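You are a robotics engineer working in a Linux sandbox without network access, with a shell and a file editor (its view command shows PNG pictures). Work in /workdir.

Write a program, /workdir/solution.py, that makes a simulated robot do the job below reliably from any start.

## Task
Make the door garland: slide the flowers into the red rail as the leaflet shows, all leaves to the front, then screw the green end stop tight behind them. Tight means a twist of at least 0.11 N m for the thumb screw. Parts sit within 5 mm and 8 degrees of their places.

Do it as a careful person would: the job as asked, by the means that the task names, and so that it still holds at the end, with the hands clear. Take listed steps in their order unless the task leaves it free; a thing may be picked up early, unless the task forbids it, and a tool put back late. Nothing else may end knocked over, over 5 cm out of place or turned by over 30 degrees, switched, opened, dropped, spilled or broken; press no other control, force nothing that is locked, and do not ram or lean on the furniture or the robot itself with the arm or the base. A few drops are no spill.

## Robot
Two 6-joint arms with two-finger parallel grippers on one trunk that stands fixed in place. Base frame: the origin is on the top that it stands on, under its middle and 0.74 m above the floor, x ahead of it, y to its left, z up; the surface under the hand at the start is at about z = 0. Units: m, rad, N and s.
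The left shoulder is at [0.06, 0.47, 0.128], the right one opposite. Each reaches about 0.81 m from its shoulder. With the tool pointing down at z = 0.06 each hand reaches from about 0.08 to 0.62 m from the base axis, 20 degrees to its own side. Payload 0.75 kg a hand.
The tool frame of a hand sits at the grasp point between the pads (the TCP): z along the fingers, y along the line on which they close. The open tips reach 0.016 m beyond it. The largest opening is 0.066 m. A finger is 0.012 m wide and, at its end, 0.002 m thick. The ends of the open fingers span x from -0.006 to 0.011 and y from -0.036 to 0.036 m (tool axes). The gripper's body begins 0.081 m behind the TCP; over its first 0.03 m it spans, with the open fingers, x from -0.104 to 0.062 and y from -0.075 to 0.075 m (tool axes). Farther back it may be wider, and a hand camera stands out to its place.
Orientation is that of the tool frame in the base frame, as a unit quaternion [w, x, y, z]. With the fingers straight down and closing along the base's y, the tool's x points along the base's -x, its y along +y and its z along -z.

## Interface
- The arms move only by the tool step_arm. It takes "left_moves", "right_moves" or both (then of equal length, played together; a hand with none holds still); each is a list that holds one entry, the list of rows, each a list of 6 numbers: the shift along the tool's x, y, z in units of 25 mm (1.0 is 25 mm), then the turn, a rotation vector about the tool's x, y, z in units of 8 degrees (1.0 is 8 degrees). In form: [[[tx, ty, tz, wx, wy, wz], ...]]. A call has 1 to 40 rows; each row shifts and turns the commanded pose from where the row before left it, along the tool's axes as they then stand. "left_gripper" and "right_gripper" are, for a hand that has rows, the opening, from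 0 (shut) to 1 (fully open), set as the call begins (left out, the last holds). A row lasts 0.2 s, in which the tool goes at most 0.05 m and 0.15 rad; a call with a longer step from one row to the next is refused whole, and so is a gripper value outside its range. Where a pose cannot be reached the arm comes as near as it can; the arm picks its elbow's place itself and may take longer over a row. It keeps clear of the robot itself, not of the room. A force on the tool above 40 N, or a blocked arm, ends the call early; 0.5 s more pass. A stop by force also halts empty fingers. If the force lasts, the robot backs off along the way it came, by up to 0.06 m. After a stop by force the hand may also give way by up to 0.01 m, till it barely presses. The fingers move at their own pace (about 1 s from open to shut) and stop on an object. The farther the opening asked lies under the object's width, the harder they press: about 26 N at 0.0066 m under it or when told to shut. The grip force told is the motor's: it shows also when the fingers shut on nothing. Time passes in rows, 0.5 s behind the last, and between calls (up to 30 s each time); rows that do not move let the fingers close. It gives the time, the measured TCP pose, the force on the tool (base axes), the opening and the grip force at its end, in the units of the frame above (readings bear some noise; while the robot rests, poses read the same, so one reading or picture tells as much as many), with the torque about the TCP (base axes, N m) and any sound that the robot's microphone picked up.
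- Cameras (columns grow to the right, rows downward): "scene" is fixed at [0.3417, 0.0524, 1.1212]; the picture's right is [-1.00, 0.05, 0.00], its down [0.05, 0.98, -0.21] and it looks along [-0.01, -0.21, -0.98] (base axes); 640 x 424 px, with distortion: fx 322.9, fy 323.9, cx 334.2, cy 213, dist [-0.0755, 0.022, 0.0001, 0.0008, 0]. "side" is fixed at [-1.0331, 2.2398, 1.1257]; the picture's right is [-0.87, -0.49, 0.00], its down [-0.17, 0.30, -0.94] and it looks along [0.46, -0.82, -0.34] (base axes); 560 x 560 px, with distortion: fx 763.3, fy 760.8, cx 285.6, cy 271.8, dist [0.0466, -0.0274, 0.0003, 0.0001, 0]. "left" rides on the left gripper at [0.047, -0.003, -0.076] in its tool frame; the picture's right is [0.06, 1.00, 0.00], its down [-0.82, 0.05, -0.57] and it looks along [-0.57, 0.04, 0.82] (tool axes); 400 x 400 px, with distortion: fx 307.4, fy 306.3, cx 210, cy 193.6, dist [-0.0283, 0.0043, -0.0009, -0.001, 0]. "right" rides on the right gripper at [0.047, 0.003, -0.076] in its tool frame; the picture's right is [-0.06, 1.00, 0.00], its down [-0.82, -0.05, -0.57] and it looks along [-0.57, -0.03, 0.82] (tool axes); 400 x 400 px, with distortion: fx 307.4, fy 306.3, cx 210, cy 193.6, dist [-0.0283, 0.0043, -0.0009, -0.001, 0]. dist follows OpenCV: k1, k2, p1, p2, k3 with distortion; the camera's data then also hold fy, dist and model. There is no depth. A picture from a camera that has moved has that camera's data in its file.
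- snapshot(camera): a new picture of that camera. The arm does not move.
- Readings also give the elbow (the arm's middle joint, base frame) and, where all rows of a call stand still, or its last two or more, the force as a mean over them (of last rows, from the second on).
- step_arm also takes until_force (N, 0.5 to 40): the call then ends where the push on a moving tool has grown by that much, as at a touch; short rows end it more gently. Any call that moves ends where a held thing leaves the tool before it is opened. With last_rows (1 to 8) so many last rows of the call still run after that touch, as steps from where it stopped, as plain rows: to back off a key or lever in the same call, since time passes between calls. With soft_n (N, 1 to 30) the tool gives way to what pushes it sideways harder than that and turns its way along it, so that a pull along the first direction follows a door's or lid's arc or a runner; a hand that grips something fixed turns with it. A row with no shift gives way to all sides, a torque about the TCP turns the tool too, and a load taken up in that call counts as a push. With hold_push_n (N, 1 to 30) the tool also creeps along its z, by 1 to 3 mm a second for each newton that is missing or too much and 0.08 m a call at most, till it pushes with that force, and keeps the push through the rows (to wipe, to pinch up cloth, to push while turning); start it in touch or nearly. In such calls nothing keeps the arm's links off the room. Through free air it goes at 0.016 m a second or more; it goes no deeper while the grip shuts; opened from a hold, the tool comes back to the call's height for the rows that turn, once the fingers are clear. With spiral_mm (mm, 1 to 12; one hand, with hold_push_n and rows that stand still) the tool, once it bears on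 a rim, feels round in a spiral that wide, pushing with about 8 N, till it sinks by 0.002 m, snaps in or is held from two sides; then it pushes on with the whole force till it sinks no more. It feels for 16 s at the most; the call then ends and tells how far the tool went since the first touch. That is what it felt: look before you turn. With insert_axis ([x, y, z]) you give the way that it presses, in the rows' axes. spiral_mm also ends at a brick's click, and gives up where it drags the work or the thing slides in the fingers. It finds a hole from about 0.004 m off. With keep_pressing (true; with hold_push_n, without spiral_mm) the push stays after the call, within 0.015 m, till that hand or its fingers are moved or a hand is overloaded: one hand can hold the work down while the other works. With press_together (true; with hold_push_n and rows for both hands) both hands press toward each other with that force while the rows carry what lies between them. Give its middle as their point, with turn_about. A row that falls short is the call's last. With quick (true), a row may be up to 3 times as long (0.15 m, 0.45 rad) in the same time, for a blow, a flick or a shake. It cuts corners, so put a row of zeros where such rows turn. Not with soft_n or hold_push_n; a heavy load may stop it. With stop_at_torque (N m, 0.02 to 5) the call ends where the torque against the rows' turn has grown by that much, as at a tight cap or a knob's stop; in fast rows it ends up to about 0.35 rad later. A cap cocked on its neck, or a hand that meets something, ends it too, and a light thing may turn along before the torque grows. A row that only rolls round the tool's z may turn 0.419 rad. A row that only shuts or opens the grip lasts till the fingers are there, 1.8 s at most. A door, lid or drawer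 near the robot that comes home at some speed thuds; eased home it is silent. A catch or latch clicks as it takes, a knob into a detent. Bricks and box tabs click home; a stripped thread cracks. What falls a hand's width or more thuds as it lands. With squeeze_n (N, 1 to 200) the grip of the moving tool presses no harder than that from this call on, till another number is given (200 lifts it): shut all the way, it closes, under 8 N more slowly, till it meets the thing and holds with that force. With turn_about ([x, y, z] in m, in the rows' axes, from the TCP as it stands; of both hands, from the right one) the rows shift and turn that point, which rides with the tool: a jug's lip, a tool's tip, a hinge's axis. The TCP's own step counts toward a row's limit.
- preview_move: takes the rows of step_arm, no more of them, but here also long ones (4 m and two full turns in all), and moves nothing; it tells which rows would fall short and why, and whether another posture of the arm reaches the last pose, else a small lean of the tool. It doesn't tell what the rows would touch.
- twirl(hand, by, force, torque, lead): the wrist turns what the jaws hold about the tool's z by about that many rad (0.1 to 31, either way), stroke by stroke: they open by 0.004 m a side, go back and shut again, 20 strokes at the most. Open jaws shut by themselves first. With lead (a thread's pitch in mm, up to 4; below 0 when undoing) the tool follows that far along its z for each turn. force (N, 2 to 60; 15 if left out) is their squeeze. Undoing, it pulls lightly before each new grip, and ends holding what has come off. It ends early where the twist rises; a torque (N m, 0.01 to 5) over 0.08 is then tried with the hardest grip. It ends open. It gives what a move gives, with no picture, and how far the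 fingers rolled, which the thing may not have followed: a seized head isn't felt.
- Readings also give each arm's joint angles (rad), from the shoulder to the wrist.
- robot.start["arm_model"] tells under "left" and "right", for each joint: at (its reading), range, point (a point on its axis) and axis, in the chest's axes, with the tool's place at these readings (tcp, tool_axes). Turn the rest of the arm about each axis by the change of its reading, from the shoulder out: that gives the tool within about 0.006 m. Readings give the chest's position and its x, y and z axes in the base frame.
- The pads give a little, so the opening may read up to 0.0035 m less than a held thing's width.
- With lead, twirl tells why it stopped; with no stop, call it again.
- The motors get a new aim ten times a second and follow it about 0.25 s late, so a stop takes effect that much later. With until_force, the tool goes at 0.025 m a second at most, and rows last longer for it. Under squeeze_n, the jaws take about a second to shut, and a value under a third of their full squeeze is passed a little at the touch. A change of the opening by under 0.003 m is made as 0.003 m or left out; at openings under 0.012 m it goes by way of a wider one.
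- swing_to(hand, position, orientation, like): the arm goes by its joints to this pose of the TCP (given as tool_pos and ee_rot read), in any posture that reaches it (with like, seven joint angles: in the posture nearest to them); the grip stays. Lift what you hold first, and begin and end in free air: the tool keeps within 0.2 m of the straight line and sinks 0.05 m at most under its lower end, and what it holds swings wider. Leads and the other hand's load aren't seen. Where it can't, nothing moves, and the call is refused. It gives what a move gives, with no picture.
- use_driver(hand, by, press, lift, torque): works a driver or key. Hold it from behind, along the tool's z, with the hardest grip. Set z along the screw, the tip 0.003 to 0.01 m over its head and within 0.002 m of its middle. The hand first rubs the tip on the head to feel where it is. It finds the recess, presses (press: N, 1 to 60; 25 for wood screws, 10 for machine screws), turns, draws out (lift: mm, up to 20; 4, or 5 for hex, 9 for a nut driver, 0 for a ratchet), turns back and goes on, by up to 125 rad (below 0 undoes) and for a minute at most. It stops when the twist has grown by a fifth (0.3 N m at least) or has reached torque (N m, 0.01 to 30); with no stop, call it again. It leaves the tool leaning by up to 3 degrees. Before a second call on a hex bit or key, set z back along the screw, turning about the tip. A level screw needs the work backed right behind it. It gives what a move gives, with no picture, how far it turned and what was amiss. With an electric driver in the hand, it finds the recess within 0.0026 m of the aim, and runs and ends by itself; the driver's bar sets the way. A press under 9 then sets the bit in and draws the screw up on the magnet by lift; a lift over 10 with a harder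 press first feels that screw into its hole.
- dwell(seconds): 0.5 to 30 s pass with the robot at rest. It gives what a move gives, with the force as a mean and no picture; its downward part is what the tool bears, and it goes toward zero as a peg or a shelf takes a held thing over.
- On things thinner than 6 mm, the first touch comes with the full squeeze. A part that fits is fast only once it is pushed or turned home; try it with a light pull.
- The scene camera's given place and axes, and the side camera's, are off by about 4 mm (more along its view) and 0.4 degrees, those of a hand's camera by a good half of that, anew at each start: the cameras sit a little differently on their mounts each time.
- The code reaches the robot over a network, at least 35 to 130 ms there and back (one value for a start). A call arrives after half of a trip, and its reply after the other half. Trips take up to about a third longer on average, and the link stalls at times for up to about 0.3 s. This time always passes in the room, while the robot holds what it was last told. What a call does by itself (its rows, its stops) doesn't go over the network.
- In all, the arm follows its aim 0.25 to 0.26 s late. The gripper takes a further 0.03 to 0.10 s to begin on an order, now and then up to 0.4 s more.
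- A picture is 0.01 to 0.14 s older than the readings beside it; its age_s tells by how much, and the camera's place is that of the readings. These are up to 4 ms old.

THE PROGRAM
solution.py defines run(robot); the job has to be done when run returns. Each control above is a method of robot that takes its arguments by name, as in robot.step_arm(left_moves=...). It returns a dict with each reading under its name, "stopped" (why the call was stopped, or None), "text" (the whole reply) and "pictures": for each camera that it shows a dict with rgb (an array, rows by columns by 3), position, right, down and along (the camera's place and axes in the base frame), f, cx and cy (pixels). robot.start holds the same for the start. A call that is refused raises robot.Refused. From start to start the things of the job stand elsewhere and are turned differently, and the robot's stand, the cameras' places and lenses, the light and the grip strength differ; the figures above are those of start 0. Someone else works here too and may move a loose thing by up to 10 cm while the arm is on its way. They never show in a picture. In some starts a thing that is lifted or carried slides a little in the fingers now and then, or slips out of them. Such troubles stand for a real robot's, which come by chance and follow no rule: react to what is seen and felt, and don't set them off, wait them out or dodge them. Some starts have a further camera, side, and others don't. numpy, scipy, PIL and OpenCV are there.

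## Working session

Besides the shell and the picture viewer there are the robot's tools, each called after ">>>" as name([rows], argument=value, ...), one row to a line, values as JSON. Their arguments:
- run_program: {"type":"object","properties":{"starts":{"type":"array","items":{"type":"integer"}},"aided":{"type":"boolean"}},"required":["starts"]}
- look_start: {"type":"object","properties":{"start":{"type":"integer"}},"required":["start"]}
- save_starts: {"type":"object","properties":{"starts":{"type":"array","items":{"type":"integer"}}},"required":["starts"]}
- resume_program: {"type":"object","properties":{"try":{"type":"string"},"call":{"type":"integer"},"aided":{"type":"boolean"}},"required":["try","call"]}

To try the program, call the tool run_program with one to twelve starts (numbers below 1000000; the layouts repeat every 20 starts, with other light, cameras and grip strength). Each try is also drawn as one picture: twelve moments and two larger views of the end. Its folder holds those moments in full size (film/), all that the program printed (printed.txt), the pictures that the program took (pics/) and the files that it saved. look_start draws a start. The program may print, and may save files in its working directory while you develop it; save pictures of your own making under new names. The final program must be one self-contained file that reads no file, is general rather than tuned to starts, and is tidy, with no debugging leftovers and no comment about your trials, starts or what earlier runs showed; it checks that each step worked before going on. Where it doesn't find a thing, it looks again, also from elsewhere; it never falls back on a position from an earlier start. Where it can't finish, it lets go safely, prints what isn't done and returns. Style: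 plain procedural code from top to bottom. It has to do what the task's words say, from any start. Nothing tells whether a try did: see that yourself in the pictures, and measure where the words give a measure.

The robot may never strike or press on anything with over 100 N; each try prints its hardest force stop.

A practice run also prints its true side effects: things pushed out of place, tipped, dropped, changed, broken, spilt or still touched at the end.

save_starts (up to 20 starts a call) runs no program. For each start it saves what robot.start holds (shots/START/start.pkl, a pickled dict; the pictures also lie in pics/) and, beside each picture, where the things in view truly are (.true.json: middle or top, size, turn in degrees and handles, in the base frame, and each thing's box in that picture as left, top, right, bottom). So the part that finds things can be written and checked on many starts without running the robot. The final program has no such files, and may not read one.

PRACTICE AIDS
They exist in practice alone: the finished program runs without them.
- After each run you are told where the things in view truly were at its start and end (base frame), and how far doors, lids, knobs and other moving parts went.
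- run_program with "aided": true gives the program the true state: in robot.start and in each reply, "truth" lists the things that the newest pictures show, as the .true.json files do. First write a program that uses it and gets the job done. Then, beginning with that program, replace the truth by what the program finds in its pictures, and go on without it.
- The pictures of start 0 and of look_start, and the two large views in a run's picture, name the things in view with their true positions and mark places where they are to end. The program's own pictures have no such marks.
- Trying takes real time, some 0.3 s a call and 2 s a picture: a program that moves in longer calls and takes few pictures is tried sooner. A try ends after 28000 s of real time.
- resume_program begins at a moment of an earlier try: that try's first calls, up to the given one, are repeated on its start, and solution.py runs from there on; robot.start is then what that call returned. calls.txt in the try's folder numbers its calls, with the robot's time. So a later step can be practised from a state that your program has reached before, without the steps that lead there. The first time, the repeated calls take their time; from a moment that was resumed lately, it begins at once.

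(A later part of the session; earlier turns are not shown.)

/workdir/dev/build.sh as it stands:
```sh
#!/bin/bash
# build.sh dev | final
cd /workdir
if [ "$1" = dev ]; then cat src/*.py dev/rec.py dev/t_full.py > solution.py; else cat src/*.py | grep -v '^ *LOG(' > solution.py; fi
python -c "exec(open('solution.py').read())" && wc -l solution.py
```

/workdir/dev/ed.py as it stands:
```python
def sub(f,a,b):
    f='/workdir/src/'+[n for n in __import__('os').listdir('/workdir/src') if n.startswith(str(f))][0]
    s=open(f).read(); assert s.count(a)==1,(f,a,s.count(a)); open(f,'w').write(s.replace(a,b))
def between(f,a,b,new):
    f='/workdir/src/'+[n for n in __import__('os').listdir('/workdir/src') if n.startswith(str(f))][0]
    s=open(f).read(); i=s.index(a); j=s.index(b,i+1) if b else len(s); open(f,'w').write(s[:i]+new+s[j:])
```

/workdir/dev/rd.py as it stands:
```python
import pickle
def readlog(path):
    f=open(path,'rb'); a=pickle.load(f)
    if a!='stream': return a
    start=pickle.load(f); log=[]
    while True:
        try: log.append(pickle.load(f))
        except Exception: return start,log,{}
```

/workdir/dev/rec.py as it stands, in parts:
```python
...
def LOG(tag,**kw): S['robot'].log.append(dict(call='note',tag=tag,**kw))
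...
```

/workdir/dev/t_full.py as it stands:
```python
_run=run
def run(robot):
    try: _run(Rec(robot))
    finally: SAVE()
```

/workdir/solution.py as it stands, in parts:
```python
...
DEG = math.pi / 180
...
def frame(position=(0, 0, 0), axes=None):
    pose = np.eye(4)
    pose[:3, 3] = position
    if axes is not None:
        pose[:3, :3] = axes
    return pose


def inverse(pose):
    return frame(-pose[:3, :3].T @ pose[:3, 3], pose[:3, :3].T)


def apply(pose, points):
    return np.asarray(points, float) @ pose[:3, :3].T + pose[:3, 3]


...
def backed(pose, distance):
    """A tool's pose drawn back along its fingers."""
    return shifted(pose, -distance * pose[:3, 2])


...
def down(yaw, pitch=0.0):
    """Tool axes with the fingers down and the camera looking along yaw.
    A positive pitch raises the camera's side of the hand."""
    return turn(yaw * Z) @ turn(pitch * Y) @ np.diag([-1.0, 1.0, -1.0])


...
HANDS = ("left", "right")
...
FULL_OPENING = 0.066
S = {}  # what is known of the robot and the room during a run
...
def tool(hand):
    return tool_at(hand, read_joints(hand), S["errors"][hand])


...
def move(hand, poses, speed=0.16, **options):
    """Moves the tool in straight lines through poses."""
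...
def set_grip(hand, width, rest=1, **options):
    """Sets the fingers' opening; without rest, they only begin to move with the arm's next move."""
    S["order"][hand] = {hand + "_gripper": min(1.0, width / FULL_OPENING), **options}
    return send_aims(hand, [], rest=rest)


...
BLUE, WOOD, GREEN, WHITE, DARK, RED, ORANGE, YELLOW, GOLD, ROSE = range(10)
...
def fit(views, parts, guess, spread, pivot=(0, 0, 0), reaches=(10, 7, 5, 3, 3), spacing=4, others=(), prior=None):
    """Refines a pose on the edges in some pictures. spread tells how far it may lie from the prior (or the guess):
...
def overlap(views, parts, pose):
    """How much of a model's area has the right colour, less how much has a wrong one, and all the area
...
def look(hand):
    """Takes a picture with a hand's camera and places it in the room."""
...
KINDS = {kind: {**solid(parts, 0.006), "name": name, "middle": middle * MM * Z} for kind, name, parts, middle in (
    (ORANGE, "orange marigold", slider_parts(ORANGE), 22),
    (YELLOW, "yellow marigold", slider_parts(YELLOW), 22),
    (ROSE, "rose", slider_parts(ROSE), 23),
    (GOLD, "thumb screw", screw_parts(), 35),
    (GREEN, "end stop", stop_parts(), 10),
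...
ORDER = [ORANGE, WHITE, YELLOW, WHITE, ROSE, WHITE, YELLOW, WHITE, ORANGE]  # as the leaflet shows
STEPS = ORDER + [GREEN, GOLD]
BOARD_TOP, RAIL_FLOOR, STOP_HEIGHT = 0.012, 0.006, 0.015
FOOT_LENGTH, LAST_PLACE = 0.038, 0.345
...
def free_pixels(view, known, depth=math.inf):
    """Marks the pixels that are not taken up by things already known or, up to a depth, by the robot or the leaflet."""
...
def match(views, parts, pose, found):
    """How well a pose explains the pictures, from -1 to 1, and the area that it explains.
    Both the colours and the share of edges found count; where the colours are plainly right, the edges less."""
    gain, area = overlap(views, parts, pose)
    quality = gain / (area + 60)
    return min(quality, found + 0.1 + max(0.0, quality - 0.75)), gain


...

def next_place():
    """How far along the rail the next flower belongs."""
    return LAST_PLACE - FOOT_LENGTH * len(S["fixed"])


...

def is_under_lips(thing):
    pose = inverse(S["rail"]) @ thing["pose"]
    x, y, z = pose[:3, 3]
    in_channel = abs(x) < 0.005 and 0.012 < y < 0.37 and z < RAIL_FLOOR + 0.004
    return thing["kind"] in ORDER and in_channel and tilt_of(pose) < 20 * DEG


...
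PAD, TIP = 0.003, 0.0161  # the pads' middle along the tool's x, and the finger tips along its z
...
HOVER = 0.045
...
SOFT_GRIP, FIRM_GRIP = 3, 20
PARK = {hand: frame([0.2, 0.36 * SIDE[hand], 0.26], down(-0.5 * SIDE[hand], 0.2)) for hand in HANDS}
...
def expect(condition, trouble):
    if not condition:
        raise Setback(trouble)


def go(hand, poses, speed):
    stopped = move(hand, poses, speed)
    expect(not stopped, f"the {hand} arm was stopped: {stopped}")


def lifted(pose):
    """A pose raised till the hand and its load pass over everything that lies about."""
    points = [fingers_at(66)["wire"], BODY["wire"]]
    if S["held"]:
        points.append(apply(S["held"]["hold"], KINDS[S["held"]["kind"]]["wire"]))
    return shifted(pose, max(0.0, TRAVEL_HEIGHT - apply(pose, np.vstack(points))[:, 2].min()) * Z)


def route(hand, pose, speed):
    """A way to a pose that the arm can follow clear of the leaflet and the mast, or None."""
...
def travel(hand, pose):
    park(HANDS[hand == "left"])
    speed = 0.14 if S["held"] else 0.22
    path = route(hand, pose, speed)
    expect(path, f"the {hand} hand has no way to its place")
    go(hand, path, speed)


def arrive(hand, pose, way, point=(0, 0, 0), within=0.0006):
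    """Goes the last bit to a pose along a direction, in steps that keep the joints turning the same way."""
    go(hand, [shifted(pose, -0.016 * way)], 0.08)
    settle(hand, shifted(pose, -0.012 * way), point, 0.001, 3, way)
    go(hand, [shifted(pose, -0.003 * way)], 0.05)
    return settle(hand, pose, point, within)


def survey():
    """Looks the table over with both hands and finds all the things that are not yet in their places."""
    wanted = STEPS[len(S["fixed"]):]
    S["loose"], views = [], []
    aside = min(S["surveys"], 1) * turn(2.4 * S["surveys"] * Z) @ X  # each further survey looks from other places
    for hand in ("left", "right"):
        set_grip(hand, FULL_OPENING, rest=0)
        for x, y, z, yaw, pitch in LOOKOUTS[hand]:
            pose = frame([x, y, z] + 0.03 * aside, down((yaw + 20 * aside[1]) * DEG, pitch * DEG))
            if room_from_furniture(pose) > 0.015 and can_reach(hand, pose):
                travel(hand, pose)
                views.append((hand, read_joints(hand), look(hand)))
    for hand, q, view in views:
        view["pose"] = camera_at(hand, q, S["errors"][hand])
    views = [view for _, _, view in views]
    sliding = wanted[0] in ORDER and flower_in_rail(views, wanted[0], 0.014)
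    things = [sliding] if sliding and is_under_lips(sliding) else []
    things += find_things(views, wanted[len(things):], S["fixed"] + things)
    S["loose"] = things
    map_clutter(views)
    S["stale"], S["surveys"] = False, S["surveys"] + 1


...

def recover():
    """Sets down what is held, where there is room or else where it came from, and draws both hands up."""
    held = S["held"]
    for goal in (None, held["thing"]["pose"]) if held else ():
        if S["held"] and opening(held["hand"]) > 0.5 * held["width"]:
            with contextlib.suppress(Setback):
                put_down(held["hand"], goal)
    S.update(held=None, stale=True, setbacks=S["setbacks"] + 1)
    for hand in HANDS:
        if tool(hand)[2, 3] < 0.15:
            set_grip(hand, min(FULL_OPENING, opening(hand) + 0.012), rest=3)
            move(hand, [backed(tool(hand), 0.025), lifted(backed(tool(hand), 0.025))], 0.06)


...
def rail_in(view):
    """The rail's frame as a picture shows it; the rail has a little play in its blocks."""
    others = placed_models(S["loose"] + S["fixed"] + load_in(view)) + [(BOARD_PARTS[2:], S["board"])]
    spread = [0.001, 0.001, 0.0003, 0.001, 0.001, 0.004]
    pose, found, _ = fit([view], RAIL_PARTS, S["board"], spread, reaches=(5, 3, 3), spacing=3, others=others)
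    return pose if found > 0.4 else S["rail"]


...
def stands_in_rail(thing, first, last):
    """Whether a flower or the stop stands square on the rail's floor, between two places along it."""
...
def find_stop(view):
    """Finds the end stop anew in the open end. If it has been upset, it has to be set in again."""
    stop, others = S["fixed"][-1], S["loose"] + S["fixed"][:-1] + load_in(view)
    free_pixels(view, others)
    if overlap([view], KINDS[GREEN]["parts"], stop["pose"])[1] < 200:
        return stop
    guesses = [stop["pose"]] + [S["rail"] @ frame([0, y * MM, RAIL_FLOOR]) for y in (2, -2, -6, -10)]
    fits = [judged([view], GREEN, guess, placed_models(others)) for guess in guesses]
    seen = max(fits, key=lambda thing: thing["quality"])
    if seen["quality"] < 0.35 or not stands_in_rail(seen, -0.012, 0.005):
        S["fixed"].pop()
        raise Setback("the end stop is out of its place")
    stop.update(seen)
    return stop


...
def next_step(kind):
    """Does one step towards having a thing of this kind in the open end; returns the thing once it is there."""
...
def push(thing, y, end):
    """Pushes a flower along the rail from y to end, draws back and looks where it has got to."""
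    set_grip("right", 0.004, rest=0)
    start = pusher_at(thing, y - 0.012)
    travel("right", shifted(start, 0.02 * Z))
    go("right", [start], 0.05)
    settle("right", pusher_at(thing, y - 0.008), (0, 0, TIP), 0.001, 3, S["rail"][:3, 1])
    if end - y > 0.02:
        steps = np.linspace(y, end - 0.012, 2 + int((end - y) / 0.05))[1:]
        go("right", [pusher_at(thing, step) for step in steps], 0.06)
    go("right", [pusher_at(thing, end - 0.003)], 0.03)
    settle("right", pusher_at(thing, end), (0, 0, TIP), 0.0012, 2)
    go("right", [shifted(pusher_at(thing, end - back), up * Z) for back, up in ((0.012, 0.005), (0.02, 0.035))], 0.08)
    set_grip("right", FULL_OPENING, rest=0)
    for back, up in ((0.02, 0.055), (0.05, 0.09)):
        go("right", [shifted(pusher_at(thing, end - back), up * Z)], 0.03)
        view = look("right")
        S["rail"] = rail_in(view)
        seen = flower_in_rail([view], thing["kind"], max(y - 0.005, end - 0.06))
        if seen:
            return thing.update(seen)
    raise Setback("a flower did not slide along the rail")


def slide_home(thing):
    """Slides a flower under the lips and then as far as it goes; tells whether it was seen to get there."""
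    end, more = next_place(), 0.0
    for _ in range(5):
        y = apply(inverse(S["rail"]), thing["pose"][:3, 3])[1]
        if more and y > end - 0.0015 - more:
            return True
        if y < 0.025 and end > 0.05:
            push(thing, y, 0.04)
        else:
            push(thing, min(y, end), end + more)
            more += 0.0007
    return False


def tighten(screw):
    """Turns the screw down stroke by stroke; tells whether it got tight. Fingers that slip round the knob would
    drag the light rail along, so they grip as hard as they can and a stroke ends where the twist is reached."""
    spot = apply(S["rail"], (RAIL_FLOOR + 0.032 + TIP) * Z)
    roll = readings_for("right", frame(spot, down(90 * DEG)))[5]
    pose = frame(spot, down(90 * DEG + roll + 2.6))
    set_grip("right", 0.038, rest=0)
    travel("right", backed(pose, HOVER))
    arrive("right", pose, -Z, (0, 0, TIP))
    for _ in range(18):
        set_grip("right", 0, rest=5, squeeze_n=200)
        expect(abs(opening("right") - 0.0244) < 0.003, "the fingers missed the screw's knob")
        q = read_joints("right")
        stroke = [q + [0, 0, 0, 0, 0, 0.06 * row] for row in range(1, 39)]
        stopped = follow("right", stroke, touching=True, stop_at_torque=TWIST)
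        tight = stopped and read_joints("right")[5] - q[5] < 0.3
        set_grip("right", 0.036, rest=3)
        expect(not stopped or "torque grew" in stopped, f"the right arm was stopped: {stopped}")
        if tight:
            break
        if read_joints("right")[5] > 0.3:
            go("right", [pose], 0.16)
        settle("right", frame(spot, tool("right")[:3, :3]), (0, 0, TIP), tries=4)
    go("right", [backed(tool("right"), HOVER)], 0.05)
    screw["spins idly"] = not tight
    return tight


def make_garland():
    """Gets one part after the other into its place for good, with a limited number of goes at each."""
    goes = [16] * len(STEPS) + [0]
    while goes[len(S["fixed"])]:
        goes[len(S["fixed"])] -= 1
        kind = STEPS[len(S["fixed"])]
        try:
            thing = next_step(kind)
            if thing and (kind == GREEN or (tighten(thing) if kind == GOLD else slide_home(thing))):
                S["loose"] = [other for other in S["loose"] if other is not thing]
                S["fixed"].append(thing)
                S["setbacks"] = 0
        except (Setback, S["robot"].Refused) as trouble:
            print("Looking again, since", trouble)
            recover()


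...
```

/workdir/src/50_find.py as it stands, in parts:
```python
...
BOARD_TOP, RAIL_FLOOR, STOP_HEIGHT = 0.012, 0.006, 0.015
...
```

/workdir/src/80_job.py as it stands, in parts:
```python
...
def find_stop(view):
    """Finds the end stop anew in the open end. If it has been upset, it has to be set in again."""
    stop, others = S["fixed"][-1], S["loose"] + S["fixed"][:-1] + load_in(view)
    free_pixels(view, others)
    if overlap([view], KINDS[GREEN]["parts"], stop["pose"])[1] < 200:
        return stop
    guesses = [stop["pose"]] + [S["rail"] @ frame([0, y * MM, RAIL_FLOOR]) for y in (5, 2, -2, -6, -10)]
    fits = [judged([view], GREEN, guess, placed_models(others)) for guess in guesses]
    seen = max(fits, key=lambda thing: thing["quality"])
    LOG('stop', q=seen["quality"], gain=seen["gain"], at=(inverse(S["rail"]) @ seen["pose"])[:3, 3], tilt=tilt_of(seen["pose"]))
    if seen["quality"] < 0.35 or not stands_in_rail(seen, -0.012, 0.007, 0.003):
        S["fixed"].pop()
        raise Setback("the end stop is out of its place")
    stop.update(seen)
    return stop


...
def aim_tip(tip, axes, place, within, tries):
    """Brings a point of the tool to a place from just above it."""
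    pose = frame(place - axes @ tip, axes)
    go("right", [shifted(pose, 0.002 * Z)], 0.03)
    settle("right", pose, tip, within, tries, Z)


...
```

```bash
cd /workdir && python - <<'EOF'
exec(open('dev/ed.py').read())
between(50,'def next_place():','def is_under_lips(','''def place_of(number):
    """How far along the rail a flower belongs."""
    return LAST_PLACE - FOOT_LENGTH * number


def flower_in_rail(views, number, start):
    """A flower in the rail beyond start, known by what shows of it over the lips; or None."""
    crown = KINDS[ORDER[number]]["parts"][2:]
    for view in views:
        free_pixels(view, S["fixed"][:number])
    pose = max((S["rail"] @ frame([0, y, RAIL_FLOOR]) for y in np.arange(start, place_of(number) + 0.006, 0.002)),
               key=lambda pose: overlap(views, crown, pose)[0])
    pose, found, _ = fit(views, crown, pose, [0.001, 0.003, 0.0005, 0.01, 0.01, 0.03], reaches=(4, 3, 3), spacing=3)
    quality, gain = match(views, crown, pose, found)
    LOG('inrail', q=quality, gain=gain, found=found, at=(inverse(S["rail"]) @ pose)[:3, 3], end=place_of(number))
    return {"kind": ORDER[number], "pose": pose} if quality > 0.45 and gain > 150 else None


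''')
sub(70,'flower_in_rail(views, wanted[0], 0.014)','flower_in_rail(views, len(S["fixed"]), 0.014)')
sub(80,'flower_in_rail([view], thing["kind"], max(','flower_in_rail([view], len(S["fixed"]), max(')
sub(80,'end, more = next_place(), 0.0','end, more = place_of(len(S["fixed"])), 0.0')
sub(70,'''def recover():
    """Sets down what is held, where there is room or else where it came from, and draws both hands up."""
''','''def recover(trouble):
    """Sets down what is held, where there is room or else where it came from, and draws both hands up."""
    print("Looking again, since", trouble)
''')
sub(80,'''            print("Looking again, since", trouble)
            recover()
''','''            recover(trouble)
''')
sub(80,'''def tighten(screw):''','''def grasp_at(y):
    """The pose of the fingers on both sides of a flower's head at this place along the rail."""
    return S["rail"] @ frame([0, y, RAIL_FLOOR + 0.017], down(90 * DEG)) @ frame([-PAD, 0, -TIP])


def close_up():
    """Work on the screw can shake the flowers back. Looks at the last one and, if need be, shoves the row home
    again by its head; tells whether it was seen to be home."""
    last = len(ORDER) - 1
    for attempt in range(4):
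        try:
            set_grip("right", FULL_OPENING, rest=0)
            travel("right", backed(grasp_at(place_of(last)), HOVER + 0.008 * attempt))
            view = look("right")
            S["rail"] = rail_in(view)
            seen = flower_in_rail([view], last, place_of(last) - 0.008)
            expect(seen, "the last flower is not to be seen")
            y = apply(inverse(S["rail"]), seen["pose"][:3, 3])[1]
            LOG('row', y=y * 1e3)
            if y > place_of(last):
                return True
            set_grip("right", 0.05, rest=0)
            arrive("right", grasp_at(y), -Z, (PAD, 0, TIP))
            set_grip("right", 0, rest=8, squeeze_n=SOFT_GRIP)
            go("right", [grasp_at(place_of(last) + 0.004)], 0.03)
            set_grip("right", 0.05, rest=4)
            go("right", [backed(tool("right"), HOVER)], 0.05)
        except (Setback, S["robot"].Refused) as trouble:
            recover(trouble)
    return False


def tighten(screw):''')
sub(80,'''            thing = next_step(kind)
''','''            thing = next_step(kind)
            if thing and kind == GOLD:
                close_up()
''')
sub(80,'''    make_garland()
    for hand in HANDS:
        move(hand, route(hand, PARK[hand], 0.2) or [lifted(tool(hand))], 0.2)
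    left = [KINDS[kind]["name"] for kind in STEPS[len(S["fixed"]):]]
''','''    make_garland()
    left = [KINDS[kind]["name"] for kind in STEPS[len(S["fixed"]):]]
    if not left and not close_up():
        left = ["pushing the flowers all the way home"]
    for hand in HANDS:
        move(hand, route(hand, PARK[hand], 0.2) or [lifted(tool(hand))], 0.2)
''')
sub(80,'''    seen = max(fits, key=lambda thing: thing["quality"])
''','''    limits = -0.012, 0.007, 0.003
    seen = max(fits, key=lambda thing: thing["quality"] + 0.15 * stands_in_rail(thing, *limits))
''')
sub(80,"stands_in_rail(seen, -0.012, 0.007, 0.003)","stands_in_rail(seen, *limits)")
EOF
echo "def next_place(): return place_of(len(S['fixed']))" >> dev/geo.py
cp dev/t_full.py dev/t_full0.py
cat >> dev/t_full.py <<'EOF'
# dev: leave the last flower short so that close_up gets exercised
_slide=slide_home
def slide_home(thing):
    if len(S['fixed'])<8: return _slide(thing)
    push(thing, apply(inverse(S["rail"]), thing["pose"][:3, 3])[1], 0.0365)
    return True
EOF
dev/build.sh dev; df -h /workdir | tail -1
```

```text
2092 solution.py
/dev/vda        252G  5.9G   76G   8% /
```

>>> run_program(starts=[139,73,77,83,84,85,86,87], aided=true)

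```text
start 139: the program ran to its end; ended at 1531 s after 839 calls; force stops 0; side effects: none; picture: runs/026_start139/film.png
truly, at the start (base frame, m): marigold slider middle [0.52, -0.326, 0.017], turned 6.0 degrees; jasmine slider middle [0.524, 0.229, 0.016], turned -37.0 degrees; marigold slider middle [0.395, 0.03, 0.029], turned 171.0 degrees; jasmine slider middle [0.409, -0.178, 0.028], turned 139.0 degrees; rose slider middle [0.378, 0.278, 0.029], turned -83.0 degrees; jasmine slider middle [0.376, -0.257, 0.028], turned 92.0 degrees; marigold slider middle [0.174, -0.125, 0.01], turned -16.0 degrees; jasmine slider middle [0.502, 0.291, 0.016], turned 131.0 degrees; marigold slider middle [0.425, -0.061, 0.029], turned -93.0 degrees; end stop middle [0.263, -0.298, 0.02], turned -82.0 degrees; thumb screw middle [0.333, -0.308, 0.04], turned 90.0 degrees; garland rail middle [0.324, 0.012, 0.019], turned -90.0 degrees; door garland board middle [0.353, -0.028, 0.017], turned -90.0 degrees; door garland leaflet middle [0.609, -0.022, 0.133], turned -89.0 degrees; silk kerchief middle [0.362, 0.459, 0.026], its own corners [[0.254, 0.44, 0.064], [0.275, 0.555, 0.0], [0.502, 0.421, 0.001], [0.413, 0.335, 0.036]], 27% lying open
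truly, at the end (base frame, m): marigold slider middle [0.285, -0.118, 0.035], turned -90.0 degrees; jasmine slider middle [0.318, -0.005, 0.034], turned 90.0 degrees; marigold slider middle [0.285, 0.107, 0.035], turned -90.0 degrees; jasmine slider middle [0.318, 0.07, 0.034], turned 90.0 degrees; rose slider middle [0.285, 0.032, 0.035], turned -90.0 degrees; jasmine slider middle [0.318, 0.145, 0.034], turned -90.0 degrees; marigold slider middle [0.285, -0.043, 0.035], turned -90.0 degrees; jasmine slider middle [0.318, -0.081, 0.034], turned -90.0 degrees; marigold slider middle [0.286, 0.183, 0.035], turned -90.0 degrees; end stop middle [0.317, -0.162, 0.025], turned 90.0 degrees; thumb screw middle [0.317, -0.162, 0.039], turned 89.0 degrees; silk kerchief middle [0.362, 0.459, 0.026], its own corners [[0.254, 0.44, 0.064], [0.275, 0.555, 0.0], [0.502, 0.421, 0.001], [0.413, 0.335, 0.036]], 27% lying open; garland rail middle [0.324, 0.013, 0.019], turned -90.0 degrees; red tape gun middle [0.361, 0.663, 0.029], turned 2.0 degrees
Looking again, since the jasmine is not where it was
Looking again, since the right arm was stopped: stopped in row 28 (right hand): the held thing left the tool; the commanded pose is now the measured one
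The garland is made and its screw is tight.

start 73: the program ran to its end; ended at 1190 s after 694 calls; force stops 0; side effects: none; picture: runs/026_start73/film.png
truly, at the start (base frame, m): marigold slider middle [0.422, -0.168, 0.029], turned -90.0 degrees; jasmine slider middle [0.391, 0.27, 0.028], turned -164.0 degrees; marigold slider middle [0.415, -0.086, 0.029], turned 104.0 degrees; jasmine slider middle [0.376, -0.255, 0.028], turned -146.0 degrees; rose slider middle [0.422, 0.182, 0.029], turned -90.0 degrees; jasmine slider middle [0.243, -0.205, 0.028], turned 131.0 degrees; marigold slider middle [0.434, -0.392, 0.017], turned -88.0 degrees; jasmine slider middle [0.458, 0.035, 0.028], turned 73.0 degrees; marigold slider middle [0.541, -0.311, 0.017], turned 16.0 degrees; end stop middle [0.252, -0.306, 0.02], turned -115.0 degrees; thumb screw middle [0.333, -0.308, 0.04], turned 90.0 degrees; garland rail middle [0.324, 0.012, 0.019], turned -90.0 degrees; door garland board middle [0.353, -0.028, 0.017], turned -90.0 degrees; door garland leaflet middle [0.613, -0.029, 0.133], turned -92.0 degrees
truly, at the end (base frame, m): marigold slider middle [0.286, 0.183, 0.035], turned -90.0 degrees; jasmine slider middle [0.318, -0.08, 0.034], turned -90.0 degrees; marigold slider middle [0.286, -0.042, 0.035], turned -90.0 degrees; jasmine slider middle [0.318, 0.07, 0.034], turned -90.0 degrees; rose slider middle [0.285, 0.033, 0.035], turned -90.0 degrees; jasmine slider middle [0.319, 0.146, 0.034], turned 90.0 degrees; marigold slider middle [0.286, 0.108, 0.035], turned -90.0 degrees; jasmine slider middle [0.319, -0.005, 0.034], turned 90.0 degrees; marigold slider middle [0.286, -0.119, 0.035], turned -89.0 degrees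; end stop middle [0.319, -0.16, 0.025], turned -90.0 degrees; thumb screw middle [0.319, -0.161, 0.039], turned 90.0 degrees; silk kerchief middle [0.362, 0.459, 0.026], its own corners [[0.254, 0.44, 0.064], [0.275, 0.555, 0.0], [0.502, 0.421, 0.001], [0.413, 0.335, 0.036]], 27% lying open; garland rail middle [0.325, 0.013, 0.019], turned -90.0 degrees; door garland board middle [0.353, -0.027, 0.017], turned -90.0 degrees
The garland is made and its screw is tight.

start 77: the program ran to its end; ended at 1240 s after 704 calls; force stops 0; side effects: none; picture: runs/026_start77/film.png
truly, at the start (base frame, m): marigold slider middle [0.177, -0.138, 0.029], turned -11.0 degrees; jasmine slider middle [0.416, 0.211, 0.028], turned -109.0 degrees; marigold slider middle [0.385, 0.047, 0.029], turned 99.0 degrees; jasmine slider middle [0.278, -0.389, 0.016], turned 105.0 degrees; rose slider middle [0.342, 0.184, 0.029], turned 9.0 degrees; jasmine slider middle [0.325, -0.253, 0.028], turned 77.0 degrees; marigold slider middle [0.463, -0.324, 0.018], turned -78.0 degrees; jasmine slider middle [0.405, -0.179, 0.028], turned -149.0 degrees; marigold slider middle [0.383, -0.099, 0.029], turned 111.0 degrees; end stop middle [0.202, -0.31, 0.02], turned 148.0 degrees; thumb screw middle [0.283, -0.308, 0.04], turned 90.0 degrees; garland rail middle [0.274, 0.012, 0.019], turned -90.0 degrees; door garland board middle [0.303, -0.028, 0.017], turned -90.0 degrees; door garland leaflet middle [0.562, -0.025, 0.133], turned -86.0 degrees; silk kerchief middle [0.313, 0.459, 0.026], its own corners [[0.205, 0.44, 0.064], [0.225, 0.555, 0.0], [0.453, 0.421, 0.001], [0.363, 0.335, 0.036]], 27% lying open
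truly, at the end (base frame, m): marigold slider middle [0.235, 0.184, 0.035], turned -90.0 degrees; jasmine slider middle [0.267, -0.08, 0.034], turned 90.0 degrees; marigold slider middle [0.234, -0.042, 0.035], turned -90.0 degrees; jasmine slider middle [0.268, 0.146, 0.034], turned 90.0 degrees; rose slider middle [0.234, 0.033, 0.035], turned -90.0 degrees; jasmine slider middle [0.268, 0.071, 0.034], turned -90.0 degrees; marigold slider middle [0.234, 0.108, 0.035], turned -90.0 degrees; jasmine slider middle [0.267, -0.005, 0.034], turned 90.0 degrees; marigold slider middle [0.234, -0.117, 0.035], turned -90.0 degrees; end stop middle [0.267, -0.16, 0.025], turned 90.0 degrees; thumb screw middle [0.267, -0.161, 0.039], turned 78.0 degrees; silk kerchief middle [0.313, 0.459, 0.026], its own corners [[0.205, 0.44, 0.064], [0.225, 0.555, 0.0], [0.453, 0.421, 0.001], [0.363, 0.335, 0.036]], 27% lying open; red tape gun middle [0.312, 0.663, 0.029], turned 2.0 degrees; garland rail middle [0.274, 0.013, 0.019], turned -90.0 degrees; door garland board middle [0.303, -0.027, 0.017], turned -90.0 degrees
Looking again, since the orange marigold is not where it was
The garland is made and its screw is tight.

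start 83: the program ran to its end; ended at 1274 s after 731 calls; force stops 0; side effects: none; picture: runs/026_start83/film.png
truly, at the start (base frame, m): marigold slider middle [0.195, -0.328, 0.017], turned 172.0 degrees; jasmine slider middle [0.348, 0.245, 0.028], turned -114.0 degrees; marigold slider middle [0.539, -0.3, 0.017], turned 45.0 degrees; jasmine slider middle [0.198, -0.189, 0.014], turned 54.0 degrees; rose slider middle [0.422, 0.182, 0.029], turned -90.0 degrees; jasmine slider middle [0.435, 0.264, 0.028], turned 45.0 degrees; marigold slider middle [0.375, -0.417, 0.017], turned -68.0 degrees; jasmine slider middle [0.396, 0.109, 0.028], turned -132.0 degrees; marigold slider middle [0.418, -0.083, 0.029], turned -74.0 degrees; end stop middle [0.263, -0.298, 0.02], turned -82.0 degrees; thumb screw middle [0.309, -0.313, 0.024], turned 176.0 degrees; red tape gun middle [0.362, 0.663, 0.029], turned 2.0 degrees; silk kerchief middle [0.363, 0.459, 0.026], its own corners [[0.255, 0.44, 0.064], [0.275, 0.555, 0.0], [0.503, 0.421, 0.001], [0.413, 0.335, 0.036]], 27% lying open; brown carton right top flap middle [0.42, 0.864, 0.004], turned to -0.0 degrees (shut 90.0, open 0.0); brown carton back top flap middle [0.424, 0.894, 0.011], turned to 0.0 degrees (shut 90.0, open 0.0); door garland board middle [0.353, -0.028, 0.017], turned -90.0 degrees
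truly, at the end (base frame, m): marigold slider middle [0.285, 0.183, 0.035], turned -90.0 degrees; jasmine slider middle [0.317, 0.07, 0.034], turned -89.0 degrees; marigold slider middle [0.285, -0.043, 0.035], turned -89.0 degrees; jasmine slider middle [0.318, -0.08, 0.034], turned 91.0 degrees; rose slider middle [0.285, 0.032, 0.035], turned -89.0 degrees; jasmine slider middle [0.318, -0.005, 0.034], turned -89.0 degrees; marigold slider middle [0.285, 0.107, 0.035], turned -90.0 degrees; jasmine slider middle [0.317, 0.145, 0.034], turned 90.0 degrees; marigold slider middle [0.286, -0.119, 0.035], turned -90.0 degrees; end stop middle [0.318, -0.162, 0.025], turned -90.0 degrees; thumb screw middle [0.318, -0.161, 0.039], turned 60.0 degrees; silk kerchief middle [0.363, 0.459, 0.026], its own corners [[0.255, 0.44, 0.064], [0.275, 0.555, 0.0], [0.503, 0.421, 0.001], [0.413, 0.335, 0.036]], 27% lying open; red tape gun middle [0.362, 0.663, 0.029], turned 2.0 degrees; garland rail middle [0.324, 0.013, 0.019], turned -90.0 degrees; door garland board middle [0.353, -0.027, 0.017], turned -90.0 degrees
truly, parts that move: brown carton right top flap turns from 90 (shut) to 0 (open) degrees: -0 at the start, -0 to -0 on the way, -0 at the end; brown carton back top flap turns from 90 (shut) to 0 (open) degrees: 0 at the start, 0 to 0 on the way, 0 at the end
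Looking again, since a thing is no longer where it was
The garland is made and its screw is tight.

start 84: the program ran to its end; ended at 1310 s after 791 calls; force stops 0; side effects: none; picture: runs/026_start84/film.png
truly, at the start (base frame, m): marigold slider middle [0.454, -0.039, 0.029], turned 16.0 degrees; jasmine slider middle [0.443, 0.289, 0.028], turned -32.0 degrees; marigold slider middle [0.398, 0.086, 0.029], turned 171.0 degrees; jasmine slider middle [0.508, -0.324, 0.014], turned 48.0 degrees; rose slider middle [0.43, 0.189, 0.029], turned -80.0 degrees; jasmine slider middle [0.247, -0.029, 0.028], turned 153.0 degrees; marigold slider middle [0.422, -0.238, 0.029], turned -90.0 degrees; jasmine slider middle [0.531, 0.315, 0.016], turned 6.0 degrees; marigold slider middle [0.222, -0.16, 0.029], turned -4.0 degrees; end stop middle [0.286, -0.286, 0.02], turned -100.0 degrees; thumb screw middle [0.333, -0.308, 0.04], turned 90.0 degrees; garland rail middle [0.324, 0.012, 0.019], turned -90.0 degrees; door garland board middle [0.353, -0.028, 0.017], turned -90.0 degrees; door garland leaflet middle [0.621, -0.045, 0.133], turned -93.0 degrees
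truly, at the end (base frame, m): marigold slider middle [0.285, -0.118, 0.035], turned -89.0 degrees; jasmine slider middle [0.318, 0.07, 0.034], turned -90.0 degrees; marigold slider middle [0.286, -0.042, 0.035], turned -90.0 degrees; jasmine slider middle [0.318, -0.08, 0.034], turned 90.0 degrees; rose slider middle [0.285, 0.033, 0.035], turned -90.0 degrees; jasmine slider middle [0.319, 0.146, 0.034], turned 90.0 degrees; marigold slider middle [0.285, 0.108, 0.035], turned -90.0 degrees; jasmine slider middle [0.318, -0.005, 0.034], turned 90.0 degrees; marigold slider middle [0.286, 0.183, 0.035], turned -90.0 degrees; end stop middle [0.318, -0.161, 0.025], turned -90.0 degrees; thumb screw middle [0.318, -0.161, 0.039], turned 50.0 degrees; silk kerchief middle [0.362, 0.459, 0.026], its own corners [[0.254, 0.44, 0.064], [0.275, 0.555, 0.0], [0.502, 0.421, 0.001], [0.413, 0.335, 0.036]], 27% lying open; red tape gun middle [0.361, 0.663, 0.029], turned 2.0 degrees; garland rail middle [0.325, 0.013, 0.019], turned -90.0 degrees; door garland board middle [0.353, -0.027, 0.017], turned -90.0 degrees
The garland is made and its screw is tight.

start 85: the program ran to its end; ended at 1307 s after 765 calls; force stops 0; side effects: none; picture: runs/026_start85/film.png
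truly, at the start (base frame, m): marigold slider middle [0.498, -0.286, 0.018], turned -91.0 degrees; jasmine slider middle [0.376, 0.298, 0.028], turned 112.0 degrees; marigold slider middle [0.422, 0.042, 0.029], turned -90.0 degrees; jasmine slider middle [0.442, -0.385, 0.016], turned 7.0 degrees; rose slider middle [0.422, 0.182, 0.029], turned -90.0 degrees; jasmine slider middle [0.45, -0.189, 0.028], turned 48.0 degrees; marigold slider middle [0.347, -0.402, 0.016], turned -35.0 degrees; jasmine slider middle [0.248, -0.03, 0.028], turned -145.0 degrees; marigold slider middle [0.422, -0.098, 0.029], turned -90.0 degrees; end stop middle [0.245, -0.267, 0.02], turned 20.0 degrees; thumb screw middle [0.325, -0.276, 0.025], turned 68.0 degrees; garland rail middle [0.324, 0.012, 0.019], turned -90.0 degrees; door garland board middle [0.353, -0.028, 0.017], turned -90.0 degrees; door garland leaflet middle [0.616, -0.032, 0.133], turned -89.0 degrees; silk kerchief middle [0.363, 0.459, 0.026], its own corners [[0.255, 0.44, 0.064], [0.275, 0.555, 0.0], [0.503, 0.421, 0.001], [0.413, 0.335, 0.036]], 27% lying open
truly, at the end (base frame, m): marigold slider middle [0.285, -0.118, 0.035], turned -89.0 degrees; jasmine slider middle [0.318, -0.08, 0.034], turned -90.0 degrees; marigold slider middle [0.285, -0.042, 0.035], turned -90.0 degrees; jasmine slider middle [0.317, -0.005, 0.034], turned 90.0 degrees; rose slider middle [0.284, 0.033, 0.035], turned -90.0 degrees; jasmine slider middle [0.318, 0.071, 0.034], turned -90.0 degrees; marigold slider middle [0.285, 0.108, 0.035], turned -90.0 degrees; jasmine slider middle [0.318, 0.146, 0.034], turned -90.0 degrees; marigold slider middle [0.286, 0.183, 0.035], turned -90.0 degrees; end stop middle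 [0.317, -0.16, 0.025], turned -89.0 degrees; thumb screw middle [0.317, -0.161, 0.039], turned 76.0 degrees; silk kerchief middle [0.363, 0.459, 0.026], its own corners [[0.255, 0.44, 0.064], [0.275, 0.555, 0.0], [0.503, 0.421, 0.001], [0.413, 0.335, 0.036]], 27% lying open; garland rail middle [0.324, 0.013, 0.019], turned -90.0 degrees; red tape gun middle [0.362, 0.663, 0.029], turned 2.0 degrees; door garland board middle [0.353, -0.026, 0.017], turned -90.0 degrees
Looking again, since a thing is no longer where it was
The garland is made and its screw is tight.

start 86: the program ran to its end; ended at 1289 s after 752 calls; force stops 0; side effects: none; picture: runs/026_start86/film.png
truly, at the start (base frame, m): marigold slider middle [0.35, -0.395, 0.017], turned -114.0 degrees; jasmine slider middle [0.426, 0.297, 0.028], turned 85.0 degrees; marigold slider middle [0.42, 0.095, 0.029], turned 116.0 degrees; jasmine slider middle [0.416, -0.304, 0.028], turned 28.0 degrees; rose slider middle [0.434, 0.191, 0.029], turned -56.0 degrees; jasmine slider middle [0.342, -0.247, 0.028], turned 170.0 degrees; marigold slider middle [0.208, -0.166, 0.019], turned 19.0 degrees; jasmine slider middle [0.547, 0.261, 0.016], turned -23.0 degrees; marigold slider middle [0.428, -0.212, 0.029], turned 1.0 degrees; end stop middle [0.248, -0.317, 0.02], turned 157.0 degrees; thumb screw middle [0.339, -0.331, 0.025], turned -9.0 degrees; garland rail middle [0.324, 0.012, 0.019], turned -90.0 degrees; door garland board middle [0.353, -0.028, 0.017], turned -90.0 degrees; door garland leaflet middle [0.619, -0.046, 0.133], turned -91.0 degrees
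truly, at the end (base frame, m): marigold slider middle [0.285, 0.182, 0.035], turned -90.0 degrees; jasmine slider middle [0.318, -0.006, 0.034], turned -89.0 degrees; marigold slider middle [0.285, -0.044, 0.035], turned -89.0 degrees; jasmine slider middle [0.317, 0.069, 0.034], turned 91.0 degrees; rose slider middle [0.285, 0.031, 0.035], turned -89.0 degrees; jasmine slider middle [0.318, 0.144, 0.034], turned -90.0 degrees; marigold slider middle [0.285, 0.106, 0.035], turned -89.0 degrees; jasmine slider middle [0.318, -0.082, 0.034], turned -90.0 degrees; marigold slider middle [0.285, -0.12, 0.035], turned -90.0 degrees; end stop middle [0.318, -0.162, 0.025], turned -90.0 degrees; thumb screw middle [0.318, -0.162, 0.039], turned 164.0 degrees; silk kerchief middle [0.363, 0.459, 0.026], its own corners [[0.255, 0.44, 0.064], [0.275, 0.555, 0.0], [0.503, 0.421, 0.001], [0.413, 0.335, 0.036]], 27% lying open; red tape gun middle [0.362, 0.663, 0.029], turned 2.0 degrees; door garland board middle [0.353, -0.028, 0.017], turned -90.0 degrees; garland rail middle [0.324, 0.012, 0.019], turned -90.0 degrees
The garland is made and its screw is tight.

start 87: the program ran to its end; ended at 1333 s after 766 calls; force stops 0; side effects: none; picture: runs/026_start87/film.png
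truly, at the start (base frame, m): marigold slider middle [0.398, -0.125, 0.029], turned -166.0 degrees; jasmine slider middle [0.455, 0.252, 0.028], turned -90.0 degrees; marigold slider middle [0.422, 0.042, 0.029], turned -90.0 degrees; jasmine slider middle [0.421, -0.349, 0.028], turned -80.0 degrees; rose slider middle [0.539, 0.254, 0.017], turned 63.0 degrees; jasmine slider middle [0.406, 0.263, 0.028], turned 69.0 degrees; marigold slider middle [0.256, -0.359, 0.029], turned 87.0 degrees; jasmine slider middle [0.455, 0.112, 0.028], turned -90.0 degrees; marigold slider middle [0.209, -0.126, 0.023], turned 168.0 degrees; end stop middle [0.263, -0.298, 0.02], turned -82.0 degrees; thumb screw middle [0.333, -0.308, 0.04], turned 90.0 degrees; garland rail middle [0.324, 0.012, 0.019], turned -90.0 degrees; door garland board middle [0.353, -0.028, 0.017], turned -90.0 degrees; door garland leaflet middle [0.606, -0.029, 0.133], turned -88.0 degrees
truly, at the end (base frame, m): marigold slider middle [0.286, 0.184, 0.035], turned -90.0 degrees; jasmine slider middle [0.319, -0.08, 0.034], turned -90.0 degrees; marigold slider middle [0.286, -0.042, 0.035], turned -90.0 degrees; jasmine slider middle [0.319, 0.146, 0.034], turned 90.0 degrees; rose slider middle [0.286, 0.033, 0.035], turned -90.0 degrees; jasmine slider middle [0.319, -0.005, 0.034], turned -90.0 degrees; marigold slider middle [0.285, 0.108, 0.035], turned -90.0 degrees; jasmine slider middle [0.319, 0.071, 0.034], turned -90.0 degrees; marigold slider middle [0.286, -0.117, 0.035], turned -90.0 degrees; end stop middle [0.318, -0.16, 0.025], turned -90.0 degrees; thumb screw middle [0.319, -0.161, 0.039], turned 104.0 degrees; silk kerchief middle [0.363, 0.459, 0.026], its own corners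 [[0.255, 0.44, 0.064], [0.275, 0.555, 0.0], [0.503, 0.421, 0.001], [0.413, 0.335, 0.036]], 27% lying open; garland rail middle [0.325, 0.013, 0.019], turned -90.0 degrees; door garland board middle [0.354, -0.027, 0.017], turned -90.0 degrees
Looking again, since a thing is no longer where it was
The garland is made and its screw is tight.
```

```bash
cd /workdir; cp dev/t_full0.py dev/t_full.py; mkdir -p bak/026; cp src/*.py bak/026; dev/build.sh final; python dev/sm.py 026 | python -c "
import sys,re
for l in sys.stdin:
    w=l.split(' '); print(w[0], ' '.join(x for x in w[2:] if not re.fullmatch(r'\d+:[lr][WOYRG](b-?\d+)?>?',x)).replace('off=','').strip())"
```

```text
2035 solution.py
026_start139 76:RAIL0.43[0,0,0] 307:load0.54[1,0,0,0,2,0] 325:!!the jasmine is not where it was 400:rYt163b135> 414:load0.57[-2,-1,2,-1,3,-1] 424:rYt96b-70> 439:load0.62[-1,0,1,0,-2,-1] 489:RAIL0.49[0,0,0] 609:RAIL0.39[0,0,0] 623:!!the right arm was stopped: stopped in row 28  682:rSb-30 698:RAIL0.40[0,0,0] stop0.90y-1 708:touch[0.3,0.8,-5.5] 716:thread [-0.548, 0.235, 0.221] gave=0.763 720:RAIL0.44[-1,0,0] 723:row y=38.173 736:row y=43.668 837:row y=43.438
026_start73 103:RAIL0.43[0,0,0] 517:RAIL0.38[1,0,0] 550:rSb-30 stop0.82y2 576:touch[1.0,2.0,-6.5] 580:thread [0.677, -1.347, -0.412] gave=0.794 584:RAIL0.44[0,0,0] 588:row y=42.58 692:row y=42.751
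026_start77 39:!!the orange marigold is not where it was 110:RAIL0.44[0,0,0] 378:load0.83[-6,0,0,1,0,-5] 522:RAIL0.39[0,0,0] 554:rSb-30 stop0.90y1 579:touch[-0.3,-0.2,-5.5] 584:thread [0.059, 0.59, 0.355] gave=3.368 597:row y=40.223 611:row y=43.389 702:row y=43.798
026_start83 72:RAIL0.46[0,0,0] 161:!!a thing is no longer where it was 442:rWt75b35> 542:RAIL0.37[0,0,0] 567:rSt91b90> 588:rSt89b-50 601:RAIL0.00[0,0,0] stop0.82y-2 608:touch[0.5,-0.8,-4.7] 611:thread [0.502, -1.375, 0.037] gave=0.629 615:RAIL0.00[0,0,0] 618:row y=40.023 629:row y=42.859 729:row y=42.88
026_start84 99:RAIL0.28[0,0,0] 140:RAIL0.45[0,0,0] 187:RAIL0.42[0,0,0] 335:RAIL0.42[0,0,0] 376:load0.65[0,0,-1,0,1,0] 449:RAIL0.50[0,0,0] 461:RAIL0.46[0,0,0] 461:rail q0.63 f0.36 g2040 462:rWt95b-60> 471:rWt90b50> 484:load0.30[0,0,0,0,-1,0] 493:rWt10 519:load0.61[0,0,-3,0,3,0] 592:RAIL0.36[0,0,0] 621:rSb-30 stop0.80y-0 647:touch[-1.8,-1.8,-4.9] 654:thread [0.397, -2.091, -0.956] gave=1.607 658:RAIL0.00[0,0,0] 662:row y=39.565 677:row y=43.51 789:row y=43.698
026_start85 99:RAIL0.44[0,0,0] 102:!!a thing is no longer where it was 105:board6.5 107:board2 far=0.001 182:rYt5 191:board6.6 193:board2 far=0.001 193:rYt21b-10 360:RAIL0.49[0,0,0] 422:load0.61[-1,0,0,0,-1,-1] 425:load0.70[-1,0,6,-2,3,-4] 571:RAIL0.38[0,0,0] 594:rSt89b90> 615:rSt89b-50 628:RAIL0.00[0,0,0] 630:RAIL0.00[0,0,0] stop0.81y-0 640:touch[0.2,-0.9,-4.7] 647:load0.64[0,0,0,0,1,0] 647:thread [-0.257, -0.982, -0.124] gave=0.566 651:RAIL0.00[0,0,0] 654:row y=40.035 667:row y=43.655 763:row y=43.395
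026_start86 74:RAIL0.43[0,0,0] 395:RAIL0.45[0,0,0] 520:RAIL0.29[0,0,0] 552:rSt89b-90> 566:load0.50[0,0,0,0,0,0] 584:rSt91b-55 596:RAIL0.00[0,0,0] 601:RAIL0.00[0,0,0] stop0.75y1 607:touch[-0.1,0.5,-3.6] 614:thread [0.084, -0.699, -0.262] gave=0.285 618:RAIL0.00[0,0,0] 621:row y=39.706 636:row y=40.067 648:row y=42.791 750:row y=42.851
026_start87 175:!!a thing is no longer where it was 560:rOt12b5 594:RAIL0.40[0,0,0] 620:rSb-30 632:RAIL0.00[0,0,0] 637:RAIL0.00[0,0,0] stop0.77y-1 644:touch[-1.0,-1.5,-3.2] 649:thread [-1.551, -0.55, -0.046] gave=1.041 656:row y=38.894 666:row y=43.79 764:row y=43.803
```

```bash
cd /workdir && cat >> dev/t_full.py <<'EOF'
# dev: provoke screw faults
_sot=set_on_thread; _ls=lower_screw; _N=[0]
def lower_screw(goal):
    _N[0]+=1
    mode=int(abs(S['robot'].start['right_tool_pos'][0])*1e4)%3; LOG('mode',m=mode,k=_N[0])
    if _N[0]>1: return _ls(goal)
    rail=S['rail']
    def off(dy):
        def f(tip,axes):
            S['rail']=rail@frame([0,dy,0])
            try: return _sot(tip,axes)
            finally: S['rail']=rail
        return f
    if mode==2:
        held=S['held']; axes, tip = (S["rail"] @ goal @ inverse(held["hold"]))[:3, :3], held["hold"][:3, 3]
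        aim_tip(tip,axes,apply(rail,[0,-.007,RAIL_FLOOR+STOP_HEIGHT+.002]),.0005,4)
        return off(-.007)(tip,axes)
    globals()['set_on_thread']=off([.0045,-.005][mode])
    try: return _ls(goal)
    finally: globals()['set_on_thread']=_sot
EOF
dev/build.sh dev
```

```text
2106 solution.py
```

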